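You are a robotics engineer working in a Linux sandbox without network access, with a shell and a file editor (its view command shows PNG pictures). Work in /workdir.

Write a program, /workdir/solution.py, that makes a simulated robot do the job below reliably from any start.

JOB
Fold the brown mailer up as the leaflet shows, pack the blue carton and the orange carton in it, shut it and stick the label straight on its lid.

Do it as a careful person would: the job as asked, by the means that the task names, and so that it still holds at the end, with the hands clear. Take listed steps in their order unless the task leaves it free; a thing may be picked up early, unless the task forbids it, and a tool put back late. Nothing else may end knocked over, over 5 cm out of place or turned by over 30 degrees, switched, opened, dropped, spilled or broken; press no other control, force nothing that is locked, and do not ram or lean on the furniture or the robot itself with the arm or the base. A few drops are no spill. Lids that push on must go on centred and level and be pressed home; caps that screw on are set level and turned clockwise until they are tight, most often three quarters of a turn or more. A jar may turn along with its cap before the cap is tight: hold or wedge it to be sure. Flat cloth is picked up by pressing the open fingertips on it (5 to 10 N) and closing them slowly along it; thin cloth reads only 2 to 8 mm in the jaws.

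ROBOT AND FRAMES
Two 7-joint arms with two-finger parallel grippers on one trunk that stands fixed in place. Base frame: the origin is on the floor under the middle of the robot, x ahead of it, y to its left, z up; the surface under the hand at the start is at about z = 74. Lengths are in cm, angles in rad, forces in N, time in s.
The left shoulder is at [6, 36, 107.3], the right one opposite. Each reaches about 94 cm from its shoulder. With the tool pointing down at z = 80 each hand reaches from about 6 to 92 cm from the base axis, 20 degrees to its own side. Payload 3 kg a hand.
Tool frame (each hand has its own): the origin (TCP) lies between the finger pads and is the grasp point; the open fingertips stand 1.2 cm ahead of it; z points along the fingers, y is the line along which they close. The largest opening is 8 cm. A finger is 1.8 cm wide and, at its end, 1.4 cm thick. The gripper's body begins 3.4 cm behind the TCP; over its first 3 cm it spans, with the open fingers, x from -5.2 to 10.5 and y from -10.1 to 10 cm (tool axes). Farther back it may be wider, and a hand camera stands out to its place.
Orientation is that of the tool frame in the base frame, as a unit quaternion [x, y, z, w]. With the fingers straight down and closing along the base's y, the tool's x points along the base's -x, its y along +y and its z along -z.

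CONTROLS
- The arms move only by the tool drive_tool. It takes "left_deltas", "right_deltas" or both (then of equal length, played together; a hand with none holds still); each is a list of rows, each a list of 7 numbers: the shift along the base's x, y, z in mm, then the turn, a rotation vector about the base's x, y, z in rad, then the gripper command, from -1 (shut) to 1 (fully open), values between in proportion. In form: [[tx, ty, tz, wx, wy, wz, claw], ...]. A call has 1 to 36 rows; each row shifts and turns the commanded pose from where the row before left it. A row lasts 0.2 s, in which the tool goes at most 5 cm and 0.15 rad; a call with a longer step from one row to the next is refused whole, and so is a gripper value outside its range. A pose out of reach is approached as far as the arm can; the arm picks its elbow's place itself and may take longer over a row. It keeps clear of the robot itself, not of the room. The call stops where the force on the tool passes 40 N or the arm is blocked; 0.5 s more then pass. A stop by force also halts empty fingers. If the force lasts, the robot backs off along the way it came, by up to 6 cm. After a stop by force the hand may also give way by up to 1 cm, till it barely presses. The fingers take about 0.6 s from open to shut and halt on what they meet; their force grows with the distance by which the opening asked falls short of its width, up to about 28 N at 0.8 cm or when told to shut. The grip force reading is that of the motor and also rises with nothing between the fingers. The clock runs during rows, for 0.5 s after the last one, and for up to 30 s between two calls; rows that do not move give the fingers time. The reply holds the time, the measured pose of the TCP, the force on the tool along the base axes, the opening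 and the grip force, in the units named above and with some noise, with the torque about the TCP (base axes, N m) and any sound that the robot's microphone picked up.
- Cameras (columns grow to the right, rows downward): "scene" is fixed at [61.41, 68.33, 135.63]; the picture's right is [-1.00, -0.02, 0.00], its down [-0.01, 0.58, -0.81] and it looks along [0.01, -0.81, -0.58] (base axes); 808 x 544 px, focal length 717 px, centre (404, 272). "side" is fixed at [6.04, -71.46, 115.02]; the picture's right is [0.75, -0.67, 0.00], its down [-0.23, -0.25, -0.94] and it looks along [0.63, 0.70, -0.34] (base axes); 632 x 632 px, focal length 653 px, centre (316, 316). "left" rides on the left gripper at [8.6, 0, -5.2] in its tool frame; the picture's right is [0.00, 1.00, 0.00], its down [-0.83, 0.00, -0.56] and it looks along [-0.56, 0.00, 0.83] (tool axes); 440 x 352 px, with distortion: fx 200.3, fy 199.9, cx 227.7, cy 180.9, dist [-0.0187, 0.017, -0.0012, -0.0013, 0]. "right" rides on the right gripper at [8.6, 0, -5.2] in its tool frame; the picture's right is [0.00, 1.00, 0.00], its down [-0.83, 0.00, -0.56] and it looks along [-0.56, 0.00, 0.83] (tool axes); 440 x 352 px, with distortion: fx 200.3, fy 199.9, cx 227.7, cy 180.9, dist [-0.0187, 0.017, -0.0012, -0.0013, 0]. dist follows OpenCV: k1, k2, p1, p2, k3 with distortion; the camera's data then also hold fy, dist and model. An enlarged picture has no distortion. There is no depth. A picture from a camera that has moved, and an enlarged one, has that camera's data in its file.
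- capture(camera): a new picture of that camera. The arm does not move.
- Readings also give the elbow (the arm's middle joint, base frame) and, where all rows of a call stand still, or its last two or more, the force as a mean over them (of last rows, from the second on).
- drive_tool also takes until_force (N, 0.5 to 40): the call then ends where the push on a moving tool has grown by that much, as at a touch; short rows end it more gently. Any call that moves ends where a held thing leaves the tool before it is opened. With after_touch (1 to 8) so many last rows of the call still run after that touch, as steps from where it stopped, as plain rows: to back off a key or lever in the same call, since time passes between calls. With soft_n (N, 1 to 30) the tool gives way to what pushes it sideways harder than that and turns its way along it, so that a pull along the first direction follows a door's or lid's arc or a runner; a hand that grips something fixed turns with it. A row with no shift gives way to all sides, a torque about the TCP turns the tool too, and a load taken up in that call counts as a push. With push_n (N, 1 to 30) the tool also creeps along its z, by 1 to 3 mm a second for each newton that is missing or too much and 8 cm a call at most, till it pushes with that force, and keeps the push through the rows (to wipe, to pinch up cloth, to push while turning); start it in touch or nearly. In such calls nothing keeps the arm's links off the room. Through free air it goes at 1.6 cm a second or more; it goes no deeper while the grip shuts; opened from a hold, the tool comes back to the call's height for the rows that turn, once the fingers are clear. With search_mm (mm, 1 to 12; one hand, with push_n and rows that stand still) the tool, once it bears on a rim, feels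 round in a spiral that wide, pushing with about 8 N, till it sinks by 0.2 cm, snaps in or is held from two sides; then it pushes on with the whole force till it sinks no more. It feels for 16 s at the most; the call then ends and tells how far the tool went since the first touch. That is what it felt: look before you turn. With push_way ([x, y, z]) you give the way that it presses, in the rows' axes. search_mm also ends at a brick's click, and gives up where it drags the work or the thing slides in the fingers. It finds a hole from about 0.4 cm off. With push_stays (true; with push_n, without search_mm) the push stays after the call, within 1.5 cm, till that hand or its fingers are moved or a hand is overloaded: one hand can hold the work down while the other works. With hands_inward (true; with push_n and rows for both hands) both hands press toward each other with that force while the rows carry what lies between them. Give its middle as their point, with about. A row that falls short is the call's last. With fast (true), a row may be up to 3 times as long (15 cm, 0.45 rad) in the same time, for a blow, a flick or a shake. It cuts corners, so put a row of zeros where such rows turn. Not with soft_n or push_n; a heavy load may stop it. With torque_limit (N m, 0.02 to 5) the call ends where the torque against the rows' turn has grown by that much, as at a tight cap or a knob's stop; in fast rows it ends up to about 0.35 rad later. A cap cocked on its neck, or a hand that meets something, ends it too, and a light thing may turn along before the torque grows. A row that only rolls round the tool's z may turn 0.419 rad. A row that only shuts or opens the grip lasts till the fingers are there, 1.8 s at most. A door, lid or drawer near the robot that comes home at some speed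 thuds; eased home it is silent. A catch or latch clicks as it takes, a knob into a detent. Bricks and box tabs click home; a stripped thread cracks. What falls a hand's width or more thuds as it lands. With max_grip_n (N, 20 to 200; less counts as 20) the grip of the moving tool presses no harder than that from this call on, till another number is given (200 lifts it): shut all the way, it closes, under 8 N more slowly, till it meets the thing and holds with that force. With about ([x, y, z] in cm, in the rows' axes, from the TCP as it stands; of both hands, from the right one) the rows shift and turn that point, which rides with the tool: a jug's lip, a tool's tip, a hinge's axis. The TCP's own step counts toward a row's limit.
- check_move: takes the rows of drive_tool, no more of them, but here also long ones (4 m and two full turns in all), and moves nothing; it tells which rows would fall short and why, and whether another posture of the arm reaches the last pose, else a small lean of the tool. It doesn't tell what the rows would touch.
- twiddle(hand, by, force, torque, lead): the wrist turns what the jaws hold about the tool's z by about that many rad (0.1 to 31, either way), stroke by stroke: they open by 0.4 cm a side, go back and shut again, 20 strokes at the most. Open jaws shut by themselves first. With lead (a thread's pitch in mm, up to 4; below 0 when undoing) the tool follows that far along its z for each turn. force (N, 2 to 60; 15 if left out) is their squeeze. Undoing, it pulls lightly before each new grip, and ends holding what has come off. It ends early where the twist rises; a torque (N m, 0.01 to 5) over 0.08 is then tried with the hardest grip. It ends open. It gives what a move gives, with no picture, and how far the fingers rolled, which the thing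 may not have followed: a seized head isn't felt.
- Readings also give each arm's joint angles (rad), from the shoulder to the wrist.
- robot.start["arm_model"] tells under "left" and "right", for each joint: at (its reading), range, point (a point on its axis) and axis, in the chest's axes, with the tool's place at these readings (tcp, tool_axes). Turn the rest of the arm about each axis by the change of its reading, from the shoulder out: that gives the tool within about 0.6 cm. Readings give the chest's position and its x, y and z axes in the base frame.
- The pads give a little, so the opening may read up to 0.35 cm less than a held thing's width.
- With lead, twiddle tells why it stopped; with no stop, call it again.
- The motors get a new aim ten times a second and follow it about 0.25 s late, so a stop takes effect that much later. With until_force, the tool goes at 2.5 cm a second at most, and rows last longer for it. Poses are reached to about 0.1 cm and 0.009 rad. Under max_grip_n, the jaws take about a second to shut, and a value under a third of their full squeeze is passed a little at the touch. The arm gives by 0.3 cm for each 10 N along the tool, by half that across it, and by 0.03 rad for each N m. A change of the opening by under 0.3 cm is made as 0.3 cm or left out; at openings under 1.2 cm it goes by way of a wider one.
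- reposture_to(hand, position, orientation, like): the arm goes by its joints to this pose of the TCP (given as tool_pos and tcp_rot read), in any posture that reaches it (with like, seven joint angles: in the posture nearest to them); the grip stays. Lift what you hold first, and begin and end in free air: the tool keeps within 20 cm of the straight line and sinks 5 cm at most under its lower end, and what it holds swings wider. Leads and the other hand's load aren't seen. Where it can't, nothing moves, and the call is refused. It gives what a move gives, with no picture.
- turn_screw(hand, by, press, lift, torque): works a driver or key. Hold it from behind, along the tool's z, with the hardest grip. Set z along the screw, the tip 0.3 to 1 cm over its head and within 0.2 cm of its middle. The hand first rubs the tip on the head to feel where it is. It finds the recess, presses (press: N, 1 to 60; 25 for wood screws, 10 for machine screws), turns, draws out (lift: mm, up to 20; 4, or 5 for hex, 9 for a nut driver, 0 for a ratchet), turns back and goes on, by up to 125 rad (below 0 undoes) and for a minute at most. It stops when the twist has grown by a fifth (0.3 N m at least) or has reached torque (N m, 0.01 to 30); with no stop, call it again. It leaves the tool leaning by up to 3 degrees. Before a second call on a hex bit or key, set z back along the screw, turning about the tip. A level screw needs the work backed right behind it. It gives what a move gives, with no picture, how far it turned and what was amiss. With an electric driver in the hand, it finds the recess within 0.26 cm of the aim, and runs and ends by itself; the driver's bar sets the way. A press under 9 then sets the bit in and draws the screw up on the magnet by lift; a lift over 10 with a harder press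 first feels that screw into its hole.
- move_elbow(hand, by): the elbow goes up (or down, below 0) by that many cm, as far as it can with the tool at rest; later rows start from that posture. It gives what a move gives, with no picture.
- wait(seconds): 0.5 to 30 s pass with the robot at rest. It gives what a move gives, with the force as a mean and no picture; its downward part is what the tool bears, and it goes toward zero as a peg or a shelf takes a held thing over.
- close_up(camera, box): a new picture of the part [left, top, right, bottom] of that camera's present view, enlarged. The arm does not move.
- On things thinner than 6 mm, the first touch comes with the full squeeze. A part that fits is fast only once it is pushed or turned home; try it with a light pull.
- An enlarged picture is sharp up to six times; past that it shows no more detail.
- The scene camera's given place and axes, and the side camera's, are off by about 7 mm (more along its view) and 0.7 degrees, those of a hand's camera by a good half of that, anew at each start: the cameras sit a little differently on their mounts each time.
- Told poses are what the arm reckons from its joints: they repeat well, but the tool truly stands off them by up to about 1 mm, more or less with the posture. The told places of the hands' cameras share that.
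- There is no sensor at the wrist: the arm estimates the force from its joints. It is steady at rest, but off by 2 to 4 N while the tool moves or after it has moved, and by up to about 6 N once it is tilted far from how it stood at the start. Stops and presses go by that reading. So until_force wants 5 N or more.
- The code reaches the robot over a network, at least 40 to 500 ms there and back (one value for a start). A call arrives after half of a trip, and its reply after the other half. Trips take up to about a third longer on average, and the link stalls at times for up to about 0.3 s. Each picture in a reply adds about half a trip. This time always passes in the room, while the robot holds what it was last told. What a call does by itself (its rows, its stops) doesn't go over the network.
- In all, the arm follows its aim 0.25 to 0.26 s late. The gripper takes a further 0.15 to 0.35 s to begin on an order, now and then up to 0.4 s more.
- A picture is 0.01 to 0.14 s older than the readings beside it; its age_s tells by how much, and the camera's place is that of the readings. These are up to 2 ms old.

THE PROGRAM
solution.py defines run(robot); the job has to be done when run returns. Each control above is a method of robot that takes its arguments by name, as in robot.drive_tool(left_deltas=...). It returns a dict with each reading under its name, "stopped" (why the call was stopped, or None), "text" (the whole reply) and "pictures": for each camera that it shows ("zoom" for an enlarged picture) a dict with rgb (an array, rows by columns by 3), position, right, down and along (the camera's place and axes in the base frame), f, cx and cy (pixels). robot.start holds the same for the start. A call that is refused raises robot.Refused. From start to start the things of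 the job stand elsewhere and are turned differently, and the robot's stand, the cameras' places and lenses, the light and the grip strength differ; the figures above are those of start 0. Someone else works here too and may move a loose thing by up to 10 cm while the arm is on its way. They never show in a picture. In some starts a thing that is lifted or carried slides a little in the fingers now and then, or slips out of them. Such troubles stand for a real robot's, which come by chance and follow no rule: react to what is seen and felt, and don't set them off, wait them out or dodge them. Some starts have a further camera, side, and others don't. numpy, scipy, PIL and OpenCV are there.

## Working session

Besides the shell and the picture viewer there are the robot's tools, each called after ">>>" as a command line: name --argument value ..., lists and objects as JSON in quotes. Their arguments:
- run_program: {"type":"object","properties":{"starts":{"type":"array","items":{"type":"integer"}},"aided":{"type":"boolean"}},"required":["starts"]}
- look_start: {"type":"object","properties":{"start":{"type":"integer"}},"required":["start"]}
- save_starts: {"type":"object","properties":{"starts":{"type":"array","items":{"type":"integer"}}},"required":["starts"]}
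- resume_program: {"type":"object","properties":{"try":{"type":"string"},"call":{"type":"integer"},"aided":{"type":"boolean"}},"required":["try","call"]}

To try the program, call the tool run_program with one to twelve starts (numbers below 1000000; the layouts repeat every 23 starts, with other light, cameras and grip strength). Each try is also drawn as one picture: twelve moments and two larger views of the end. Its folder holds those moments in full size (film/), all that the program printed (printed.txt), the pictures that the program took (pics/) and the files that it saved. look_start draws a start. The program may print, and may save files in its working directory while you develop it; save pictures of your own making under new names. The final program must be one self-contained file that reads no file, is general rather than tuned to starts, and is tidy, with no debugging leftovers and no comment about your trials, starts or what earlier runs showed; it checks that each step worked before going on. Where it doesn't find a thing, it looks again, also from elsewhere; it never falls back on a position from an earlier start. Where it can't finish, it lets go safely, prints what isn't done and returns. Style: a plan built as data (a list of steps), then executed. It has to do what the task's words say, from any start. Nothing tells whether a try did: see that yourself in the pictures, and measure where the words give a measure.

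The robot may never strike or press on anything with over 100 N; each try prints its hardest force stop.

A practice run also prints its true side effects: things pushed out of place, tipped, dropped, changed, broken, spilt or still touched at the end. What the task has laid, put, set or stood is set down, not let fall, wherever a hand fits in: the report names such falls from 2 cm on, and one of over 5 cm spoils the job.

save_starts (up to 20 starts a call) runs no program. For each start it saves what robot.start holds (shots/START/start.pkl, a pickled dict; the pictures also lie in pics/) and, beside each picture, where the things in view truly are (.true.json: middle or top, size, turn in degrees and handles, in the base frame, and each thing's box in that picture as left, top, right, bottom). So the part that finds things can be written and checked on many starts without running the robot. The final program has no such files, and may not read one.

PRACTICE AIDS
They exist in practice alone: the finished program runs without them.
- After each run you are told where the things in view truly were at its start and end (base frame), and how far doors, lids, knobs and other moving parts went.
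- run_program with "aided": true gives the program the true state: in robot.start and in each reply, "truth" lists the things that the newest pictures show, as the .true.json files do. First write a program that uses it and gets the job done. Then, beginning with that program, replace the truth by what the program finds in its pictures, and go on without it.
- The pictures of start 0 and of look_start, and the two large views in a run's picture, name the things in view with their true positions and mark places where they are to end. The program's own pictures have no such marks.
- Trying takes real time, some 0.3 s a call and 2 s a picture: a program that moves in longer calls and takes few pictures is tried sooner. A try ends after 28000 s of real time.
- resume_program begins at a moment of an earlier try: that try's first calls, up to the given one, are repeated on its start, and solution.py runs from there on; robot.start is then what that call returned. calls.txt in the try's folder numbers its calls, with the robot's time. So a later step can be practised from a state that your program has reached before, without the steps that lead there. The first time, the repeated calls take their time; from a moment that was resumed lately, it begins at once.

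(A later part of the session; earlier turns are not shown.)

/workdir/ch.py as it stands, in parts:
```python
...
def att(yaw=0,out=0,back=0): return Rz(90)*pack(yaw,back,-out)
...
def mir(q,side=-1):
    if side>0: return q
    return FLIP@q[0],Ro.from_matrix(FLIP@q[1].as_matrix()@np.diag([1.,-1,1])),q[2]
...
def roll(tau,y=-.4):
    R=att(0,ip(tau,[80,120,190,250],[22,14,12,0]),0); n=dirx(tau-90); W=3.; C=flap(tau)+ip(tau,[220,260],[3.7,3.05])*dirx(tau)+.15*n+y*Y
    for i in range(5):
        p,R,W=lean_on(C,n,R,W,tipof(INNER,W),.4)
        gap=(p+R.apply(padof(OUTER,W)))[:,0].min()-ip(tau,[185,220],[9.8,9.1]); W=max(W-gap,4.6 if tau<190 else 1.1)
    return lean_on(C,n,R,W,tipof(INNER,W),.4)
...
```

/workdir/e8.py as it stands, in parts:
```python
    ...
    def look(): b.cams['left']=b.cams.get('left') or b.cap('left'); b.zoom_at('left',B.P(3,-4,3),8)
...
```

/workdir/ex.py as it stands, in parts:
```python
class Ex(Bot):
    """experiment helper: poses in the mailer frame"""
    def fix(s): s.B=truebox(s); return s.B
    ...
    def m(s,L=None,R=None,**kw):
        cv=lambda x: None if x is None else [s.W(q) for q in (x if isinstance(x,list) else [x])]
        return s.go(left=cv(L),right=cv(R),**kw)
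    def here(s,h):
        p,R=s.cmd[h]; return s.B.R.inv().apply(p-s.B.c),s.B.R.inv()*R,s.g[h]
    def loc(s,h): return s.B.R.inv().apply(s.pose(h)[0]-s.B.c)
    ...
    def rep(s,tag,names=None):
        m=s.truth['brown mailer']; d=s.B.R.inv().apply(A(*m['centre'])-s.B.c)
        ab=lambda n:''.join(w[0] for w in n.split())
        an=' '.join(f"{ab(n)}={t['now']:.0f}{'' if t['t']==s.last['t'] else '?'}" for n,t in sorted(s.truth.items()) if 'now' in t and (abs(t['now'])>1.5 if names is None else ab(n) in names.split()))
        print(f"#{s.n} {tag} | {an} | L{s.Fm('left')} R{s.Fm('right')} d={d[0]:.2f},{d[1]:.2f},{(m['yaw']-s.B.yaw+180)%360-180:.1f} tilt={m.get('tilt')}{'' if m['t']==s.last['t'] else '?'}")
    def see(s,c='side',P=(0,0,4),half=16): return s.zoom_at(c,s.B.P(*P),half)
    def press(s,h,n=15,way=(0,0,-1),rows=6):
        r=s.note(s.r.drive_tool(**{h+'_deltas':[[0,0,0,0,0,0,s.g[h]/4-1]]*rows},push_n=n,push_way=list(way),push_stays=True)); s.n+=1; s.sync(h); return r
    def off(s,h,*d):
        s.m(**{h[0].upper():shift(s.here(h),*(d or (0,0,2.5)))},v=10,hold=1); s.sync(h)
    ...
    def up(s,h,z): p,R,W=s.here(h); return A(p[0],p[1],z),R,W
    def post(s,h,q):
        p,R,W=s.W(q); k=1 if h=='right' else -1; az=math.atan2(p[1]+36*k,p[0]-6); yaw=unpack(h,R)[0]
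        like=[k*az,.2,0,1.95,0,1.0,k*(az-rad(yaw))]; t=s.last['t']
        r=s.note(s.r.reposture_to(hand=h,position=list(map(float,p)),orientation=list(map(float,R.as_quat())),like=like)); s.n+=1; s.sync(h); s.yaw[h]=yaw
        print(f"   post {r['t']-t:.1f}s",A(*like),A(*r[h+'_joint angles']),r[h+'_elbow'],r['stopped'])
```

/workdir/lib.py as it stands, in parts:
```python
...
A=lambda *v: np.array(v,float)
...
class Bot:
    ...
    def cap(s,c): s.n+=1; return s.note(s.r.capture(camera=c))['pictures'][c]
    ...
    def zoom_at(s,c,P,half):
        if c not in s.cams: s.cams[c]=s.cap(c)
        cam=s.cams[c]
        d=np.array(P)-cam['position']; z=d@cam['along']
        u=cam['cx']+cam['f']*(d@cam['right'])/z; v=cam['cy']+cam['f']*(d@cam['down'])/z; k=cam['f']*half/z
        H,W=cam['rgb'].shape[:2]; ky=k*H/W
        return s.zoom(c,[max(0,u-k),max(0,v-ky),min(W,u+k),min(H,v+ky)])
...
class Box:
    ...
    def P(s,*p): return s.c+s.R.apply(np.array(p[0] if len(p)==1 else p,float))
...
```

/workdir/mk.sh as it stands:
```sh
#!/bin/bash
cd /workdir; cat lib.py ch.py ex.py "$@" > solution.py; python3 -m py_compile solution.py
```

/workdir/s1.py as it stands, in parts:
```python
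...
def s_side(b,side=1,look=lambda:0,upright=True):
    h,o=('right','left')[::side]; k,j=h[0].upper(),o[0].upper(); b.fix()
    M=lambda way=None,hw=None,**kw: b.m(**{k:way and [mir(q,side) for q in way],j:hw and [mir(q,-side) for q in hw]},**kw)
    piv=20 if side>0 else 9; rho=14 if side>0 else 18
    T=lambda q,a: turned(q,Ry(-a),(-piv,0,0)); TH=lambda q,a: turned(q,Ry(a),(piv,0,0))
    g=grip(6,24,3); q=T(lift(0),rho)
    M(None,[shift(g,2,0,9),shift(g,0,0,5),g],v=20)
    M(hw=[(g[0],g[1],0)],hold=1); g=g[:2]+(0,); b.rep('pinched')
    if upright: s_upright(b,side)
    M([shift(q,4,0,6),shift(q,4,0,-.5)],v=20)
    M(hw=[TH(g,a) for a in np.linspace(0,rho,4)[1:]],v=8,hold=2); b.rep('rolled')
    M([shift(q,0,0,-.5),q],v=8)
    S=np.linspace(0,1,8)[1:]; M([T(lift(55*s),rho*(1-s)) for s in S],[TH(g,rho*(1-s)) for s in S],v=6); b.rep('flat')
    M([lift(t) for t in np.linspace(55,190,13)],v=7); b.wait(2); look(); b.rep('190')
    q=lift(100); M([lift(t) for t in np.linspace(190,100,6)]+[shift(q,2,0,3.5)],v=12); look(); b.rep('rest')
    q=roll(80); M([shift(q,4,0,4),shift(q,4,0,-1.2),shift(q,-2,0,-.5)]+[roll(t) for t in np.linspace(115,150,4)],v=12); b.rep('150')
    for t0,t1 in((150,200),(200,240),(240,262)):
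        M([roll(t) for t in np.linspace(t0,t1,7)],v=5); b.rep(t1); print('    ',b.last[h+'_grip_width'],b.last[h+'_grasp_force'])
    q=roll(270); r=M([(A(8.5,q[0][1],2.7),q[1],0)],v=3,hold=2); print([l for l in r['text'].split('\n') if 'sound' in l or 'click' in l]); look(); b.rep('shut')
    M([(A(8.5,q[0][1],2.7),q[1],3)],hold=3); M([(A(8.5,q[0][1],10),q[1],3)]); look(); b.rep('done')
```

```bash
cd /workdir
python3 - <<'E'
s=open('s1.py').read()
s=s.replace("piv=20 if side>0 else 9; rho=14 if side>0 else 18","piv=20 if upright else 9; rho=14")
s=s[:s.index("    q=roll(270); r=M(")]+'''    q=roll(270); M([(A(8.5,q[0][1],3.1),q[1],.7)],v=3,hold=2); b.rep('shut'); print(b.last[h+'_grasp_force'])
    r=b.press(h,28,rows=12); b.rep('pressed'); print(b.loc(h))
    b.off(h,0,0,.7); M([(b.here(h)[0]*A(side,1,1),q[1],7)],hold=3); M([(A(8.5,q[0][1],10),q[1],7)]); look(); b.rep('done')
'''
open('s1.py','w').write(s)
E
cat > e20.py <<'E'
def run(robot):
    b=Ex(robot); b.cap('side'); b.fix()
    b.off('left',-6,0,5); b.post('left',mir((A(22,0,20),att(0,20),4.5))); b.m(R=b.up('right',14))
    s_side(b,-1,lambda:b.zoom_at('side',b.B.P(-8,0,5),14),False)
    b.m(R=(None,None,3),hold=3); b.off('right',3,0,10); b.m(L=mir((A(22,0,20),att(0,20),4.5))); b.see(); b.rep('end')
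E
./mk.sh s1.py e20.py
```

```text
(no output)
```

>>> resume_program --try "052_start2" --call 122 --aided true

```text
start 2: the program ran to its end; ended at 356 s after 30 calls; force stops 5, the hardest at 50 N; side effects: pk mailer flap is still touched; picture: runs/053_start2/film.png
truly, at the start (base frame, cm): brown mailer middle [58.9, -1.4, 74.1], turned -84.0 degrees; blue carton middle [77.7, -18.1, 75.1], turned 65.0 degrees; brown mailer inside top [59.3, -1.3, 74.3], turned -84.0 degrees; orange carton middle [58.6, -36.2, 75.1], turned 85.0 degrees; label middle [63.8, 31.1, 81.5], turned -115.0 degrees; brown mailer right front ear middle [52.2, -13.0, 74.1], turned to -0.0 degrees (shut 90.0, open 0.0); brown mailer right inner wall middle [60.7, -18.7, 74.1], turned to 0.0 degrees (shut 90.0, open 0.0); brown mailer right wall top middle [60.4, -15.8, 74.1], turned to 0.0 degrees (shut 90.0, open 0.0); brown mailer right outer wall middle [60.1, -12.8, 74.1], turned to -0.0 degrees (shut 90.0, open 0.0); label feeder middle [67.9, 29.1, 77.7], turned -115.0 degrees; brown mailer front wall middle [50.9, -2.2, 74.1], turned to 0.0 degrees (shut 90.0, open 0.0); brown mailer right back ear middle [67.9, -11.3, 74.1], turned to 0.0 degrees (shut 90.0, open 0.0); brown mailer left inner wall middle [57.0, 15.9, 74.1], turned to 0.0 degrees (shut 90.0, open 0.0); brown mailer back wall middle [66.9, -0.5, 74.1], turned to -0.0 degrees (shut 90.0, open 0.0); brown mailer left wall top middle [57.3, 13.0, 74.1], turned to 0.0 degrees (shut 90.0, open 0.0); brown mailer left back ear middle [65.6, 10.3, 74.1], turned to 0.0 degrees (shut 90.0, open 0.0)
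truly, at the end (base frame, cm): brown mailer middle [50.2, -9.0, 74.1], turned -75.0 degrees; blue carton middle [77.7, -18.1, 75.1], turned 65.0 degrees; brown mailer inside top [50.6, -8.9, 74.3], turned -75.0 degrees; orange carton middle [58.6, -36.2, 75.1], turned 85.0 degrees; label middle [63.8, 31.1, 81.5], turned -115.0 degrees; brown mailer right wall top middle [52.4, -17.2, 79.5], turned to 78.4 degrees (shut 90.0, open 0.0); brown mailer right lid wing middle [57.3, -17.0, 84.8], turned to 7.0 degrees (shut 90.0, open 0.0); brown mailer right front ear middle [49.4, -18.0, 76.7], turned to 89.5 degrees (shut 90.0, open 0.0); brown mailer right inner wall middle [52.3, -16.8, 77.0], turned to 100.7 degrees (shut 90.0, open 0.0); brown mailer tuck flap middle [54.5, -7.8, 92.2], turned to -1.3 degrees (shut 90.0, open 0.0); brown mailer lid middle [55.0, -7.6, 84.7], turned to 3.8 degrees (shut 90.0, open 0.0); brown mailer right outer wall middle [52.5, -17.5, 76.8], turned to 89.6 degrees (shut 90.0, open 0.0); brown mailer front wall middle [44.9, -10.4, 76.8], turned to 89.0 degrees (shut 90.0, open 0.0); brown mailer right back ear middle [55.3, -16.4, 76.7], turned to 89.5 degrees (shut 90.0, open 0.0); brown mailer back wall middle [55.4, -7.5, 76.8], turned to 90.2 degrees (shut 90.0, open 0.0); brown mailer left front ear middle [44.9, -1.4, 76.7], turned to 84.7 degrees (shut 90.0, open 0.0)
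truly, parts that move: brown mailer right front ear turns from 90 (shut) to 0 (open) degrees: -0 at the start, -0 to 89.9 on the way, 89.5 at the end; brown mailer right inner wall turns from 90 (shut) to 0 (open) degrees: 0 at the start, 0 to 122.4 on the way, 100.7 at the end; brown mailer right wall top turns from 90 (shut) to 0 (open) degrees: 0 at the start, 0 to 81 on the way, 78.4 at the end; brown mailer right outer wall turns from 90 (shut) to 0 (open) degrees: -0 at the start, -0 to 90.5 on the way, 89.6 at the end; brown mailer front wall turns from 90 (shut) to 0 (open) degrees: 0 at the start, 0 to 89.1 on the way, 89 at the end; brown mailer right back ear turns from 90 (shut) to 0 (open) degrees: 0 at the start, 0 to 90.1 on the way, 89.5 at the end; brown mailer left inner wall turns from 90 (shut) to 0 (open) degrees: 0 at the start, -2.6 to 152.5 on the way, 87.6 at the end; brown mailer back wall turns from 90 (shut) to 0 (open) degrees: -0 at the start, -0 to 90.2 on the way, 90.2 at the end
 are from after the stop); the commanded pose is now the measured one []
#14 190 | bw=90? fw=88 lbe=88 lfe=88 liw=-3 llw=2 low=73 l=6? rbe=90? rfe=90 riw=100 rlw=7? row=90 rwt=79 | L[-2.6  0.8  1. ] R[ 2.4 -0.   0.1] d=1.68,0.01,-2.0 tilt=7
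  STOP 327.1 stopped in row 4 (left hand): the force on the tool passed its limit at 40 N (the readings are from after the stop); the commanded pose is now the measured one []
#16 rest | bw=90? fw=89 lbe=88 lfe=88 liw=-2 llw=4 low=72 l=6? rbe=90? rfe=90 riw=101 rlw=7? row=90 rwt=78 | L[-4.8  1.1  1.7] R[4.6 0.2 1. ] d=4.85,-0.23,-6.0 tilt=1
#17 150 | bw=90? fw=89 lbe=86 lfe=85 liw=37 low=16 lwt=25 l=6? rbe=90? rfe=90 riw=101 rlw=7? row=90 rwt=78 | L[-3.4  2.   2.5] R[2.8 0.7 0.7] d=4.66,-0.48,-3.0 tilt=1
#18 200 | bw=90? fw=89 lbe=86 lfe=85 liw=99 l=6? rbe=90? rfe=90 riw=101 rlw=7? row=90 rwt=78 | L[ 1.5 -3.3 30.1] R[2.5 0.2 0.9] d=4.66,-0.48,-3.0 tilt=1
     4.78 0.1
  STOP 336.0 stopped in row 7 (left hand): the force on the tool passed its limit at 44 N (the readings are from after the stop); the commanded pose is now the measured one []
#19 240 | bw=90? fw=89 lbe=86 lfe=85 liw=106 lwt=8 l=6? rbe=90? rfe=90 riw=101 rlw=7? row=90 rwt=78 | L[1.9 0.8 5.7] R[-0.3  1.8 -0.2] d=4.66,-0.48,-3.0 tilt=1
     3.47 0.0
  STOP 337.6 stopped in row 5 (left hand): the force on the tool passed its limit at 50 N (the readings are from after the stop); the commanded pose is now the measured one []
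#20 262 | bw=90? fw=89 lbe=86 lfe=85 liw=111 lwt=10 l=6? rbe=90? rfe=90 riw=101 rlw=7? row=90 rwt=78 | L[ 2.3 -0.7  5.6] R[-0.4  1.2 -0.1] d=4.69,-0.39,-3.0 tilt=1
     2.43 0.0
  STOP 339.9 stopped in row 7 (left hand): the force on the tool passed its limit at 45 N (the readings are from after the stop); the commanded pose is now the measured one []
#21 shut | bw=90? fw=89 lbe=86 lfe=85 liw=125 lwt=12 l=6? rbe=90? rfe=90 riw=101 rlw=7? row=90 rwt=78 | L[ 2.1 -0.3  4.5] R[-1.2  1.7 -0.3] d=4.38,-0.40,-3.0 tilt=1
0.1
#22 pressed | bw=90? fw=89 lbe=88 lfe=96 liw=152 low=4 lwt=16 l=6? rbe=90? rfe=90 riw=101 rlw=7? row=90 rwt=78 | L[-1.  -5.1 21.9] R[-2.8  1.9 -1.4] d=4.25,-0.46,-3.0 tilt=1
[-6.46 -0.46  2.78]
#26 done | bw=90? fw=89 lbe=86 lfe=85 liw=88 low=11 lwt=9 l=6? rbe=90? rfe=90 riw=101 rlw=7? row=90 rwt=78 | L[-0.4  0.3 -1.9] R[-0.5  0.6  0.2] d=4.38,-0.40,-3.0 tilt=1
#30 end | bw=90 fw=89 lbe=86? lfe=85 liw=88? low=12? lwt=9? l=4 rbe=90 rfe=90 riw=101 rlw=7 row=90 rwt=78 | L[ 0.6  0.5 -0.3] R[-0.2  0.4  0.4] d=4.53,-0.23,-2.0 tilt=0
```

```bash
cd /workdir; ls; head -c 6000 runs/053_start2/printed.txt
```

```text
__pycache__
ch.py
e1.py
e10.py
e11.py
e12.py
e13.py
e14.py
e15.py
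e16.py
e17.py
e18.py
e19.py
e2.py
e20.py
e21.py
e3.py
e4.py
e5.py
e6.py
e7.py
e8.py
e9.py
ex.py
geom.py
kin.py
lay.py
lib.py
mk.sh
mon.py
ortho.py
pics
runs
s1.py
shots
show.py
solution.py
start0
t1.py
t2.py
t3.py
t4.py
t5.py
v
   post 4.1s [0.42 0.2  0.   1.95 0.   1.   0.52] [ 0.06 -0.13  0.32  2.63  0.68  0.58 -0.08] [9.51, 33.21, 139.71] None
#6 pinched | bw=90 fw=88 lfe=84 l=6 rbe=90 rfe=90 riw=100 rlw=7 row=90 rwt=79 | L[-0.4 -0.1 -0. ] R[-0.5  0.3  1. ] d=0.07,-0.12,0.0 tilt=0
#8 rolled | bw=90? fw=88 lbe=85 lfe=84 l=6? rbe=90 rfe=90 riw=100 rlw=7? row=90 rwt=79 | L[-0.1  1.   1.4] R[-2.3  0.1  0.2] d=0.38,-0.12,0.0 tilt=14
#10 flat | bw=90? fw=88 lbe=86 lfe=84 liw=6 low=46 lwt=7 l=6? rbe=90? rfe=90 riw=100 rlw=7? row=90 rwt=79 | L[-0.5  1.4 -0.7] R[1.  0.6 2.2] d=0.10,-0.03,0.0 tilt=1
  STOP 321.7 stopped in row 11 (left hand): the force on the tool passed its limit at 43 N (the readings are from after the stop); the commanded pose is now the measured one []
#14 190 | bw=90? fw=88 lbe=88 lfe=88 liw=-3 llw=2 low=73 l=6? rbe=90? rfe=90 riw=100 rlw=7? row=90 rwt=79 | L[-2.6  0.8  1. ] R[ 2.4 -0.   0.1] d=1.68,0.01,-2.0 tilt=7
  STOP 327.1 stopped in row 4 (left hand): the force on the tool passed its limit at 40 N (the readings are from after the stop); the commanded pose is now the measured one []
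#16 rest | bw=90? fw=89 lbe=88 lfe=88 liw=-2 llw=4 low=72 l=6? rbe=90? rfe=90 riw=101 rlw=7? row=90 rwt=78 | L[-4.8  1.1  1.7] R[4.6 0.2 1. ] d=4.85,-0.23,-6.0 tilt=1
#17 150 | bw=90? fw=89 lbe=86 lfe=85 liw=37 low=16 lwt=25 l=6? rbe=90? rfe=90 riw=101 rlw=7? row=90 rwt=78 | L[-3.4  2.   2.5] R[2.8 0.7 0.7] d=4.66,-0.48,-3.0 tilt=1
#18 200 | bw=90? fw=89 lbe=86 lfe=85 liw=99 l=6? rbe=90? rfe=90 riw=101 rlw=7? row=90 rwt=78 | L[ 1.5 -3.3 30.1] R[2.5 0.2 0.9] d=4.66,-0.48,-3.0 tilt=1
     4.78 0.1
  STOP 336.0 stopped in row 7 (left hand): the force on the tool passed its limit at 44 N (the readings are from after the stop); the commanded pose is now the measured one []
#19 240 | bw=90? fw=89 lbe=86 lfe=85 liw=106 lwt=8 l=6? rbe=90? rfe=90 riw=101 rlw=7? row=90 rwt=78 | L[1.9 0.8 5.7] R[-0.3  1.8 -0.2] d=4.66,-0.48,-3.0 tilt=1
     3.47 0.0
  STOP 337.6 stopped in row 5 (left hand): the force on the tool passed its limit at 50 N (the readings are from after the stop); the commanded pose is now the measured one []
#20 262 | bw=90? fw=89 lbe=86 lfe=85 liw=111 lwt=10 l=6? rbe=90? rfe=90 riw=101 rlw=7? row=90 rwt=78 | L[ 2.3 -0.7  5.6] R[-0.4  1.2 -0.1] d=4.69,-0.39,-3.0 tilt=1
     2.43 0.0
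  STOP 339.9 stopped in row 7 (left hand): the force on the tool passed its limit at 45 N (the readings are from after the stop); the commanded pose is now the measured one []
#21 shut | bw=90? fw=89 lbe=86 lfe=85 liw=125 lwt=12 l=6? rbe=90? rfe=90 riw=101 rlw=7? row=90 rwt=78 | L[ 2.1 -0.3  4.5] R[-1.2  1.7 -0.3] d=4.38,-0.40,-3.0 tilt=1
0.1
#22 pressed | bw=90? fw=89 lbe=88 lfe=96 liw=152 low=4 lwt=16 l=6? rbe=90? rfe=90 riw=101 rlw=7? row=90 rwt=78 | L[-1.  -5.1 21.9] R[-2.8  1.9 -1.4] d=4.25,-0.46,-3.0 tilt=1
[-6.46 -0.46  2.78]
#26 done | bw=90? fw=89 lbe=86 lfe=85 liw=88 low=11 lwt=9 l=6? rbe=90? rfe=90 riw=101 rlw=7? row=90 rwt=78 | L[-0.4  0.3 -1.9] R[-0.5  0.6  0.2] d=4.38,-0.40,-3.0 tilt=1
#30 end | bw=90 fw=89 lbe=86? lfe=85 liw=88? low=12? lwt=9? l=4 rbe=90 rfe=90 riw=101 rlw=7 row=90 rwt=78 | L[ 0.6  0.5 -0.3] R[-0.2  0.4  0.4] d=4.53,-0.23,-2.0 tilt=0
```

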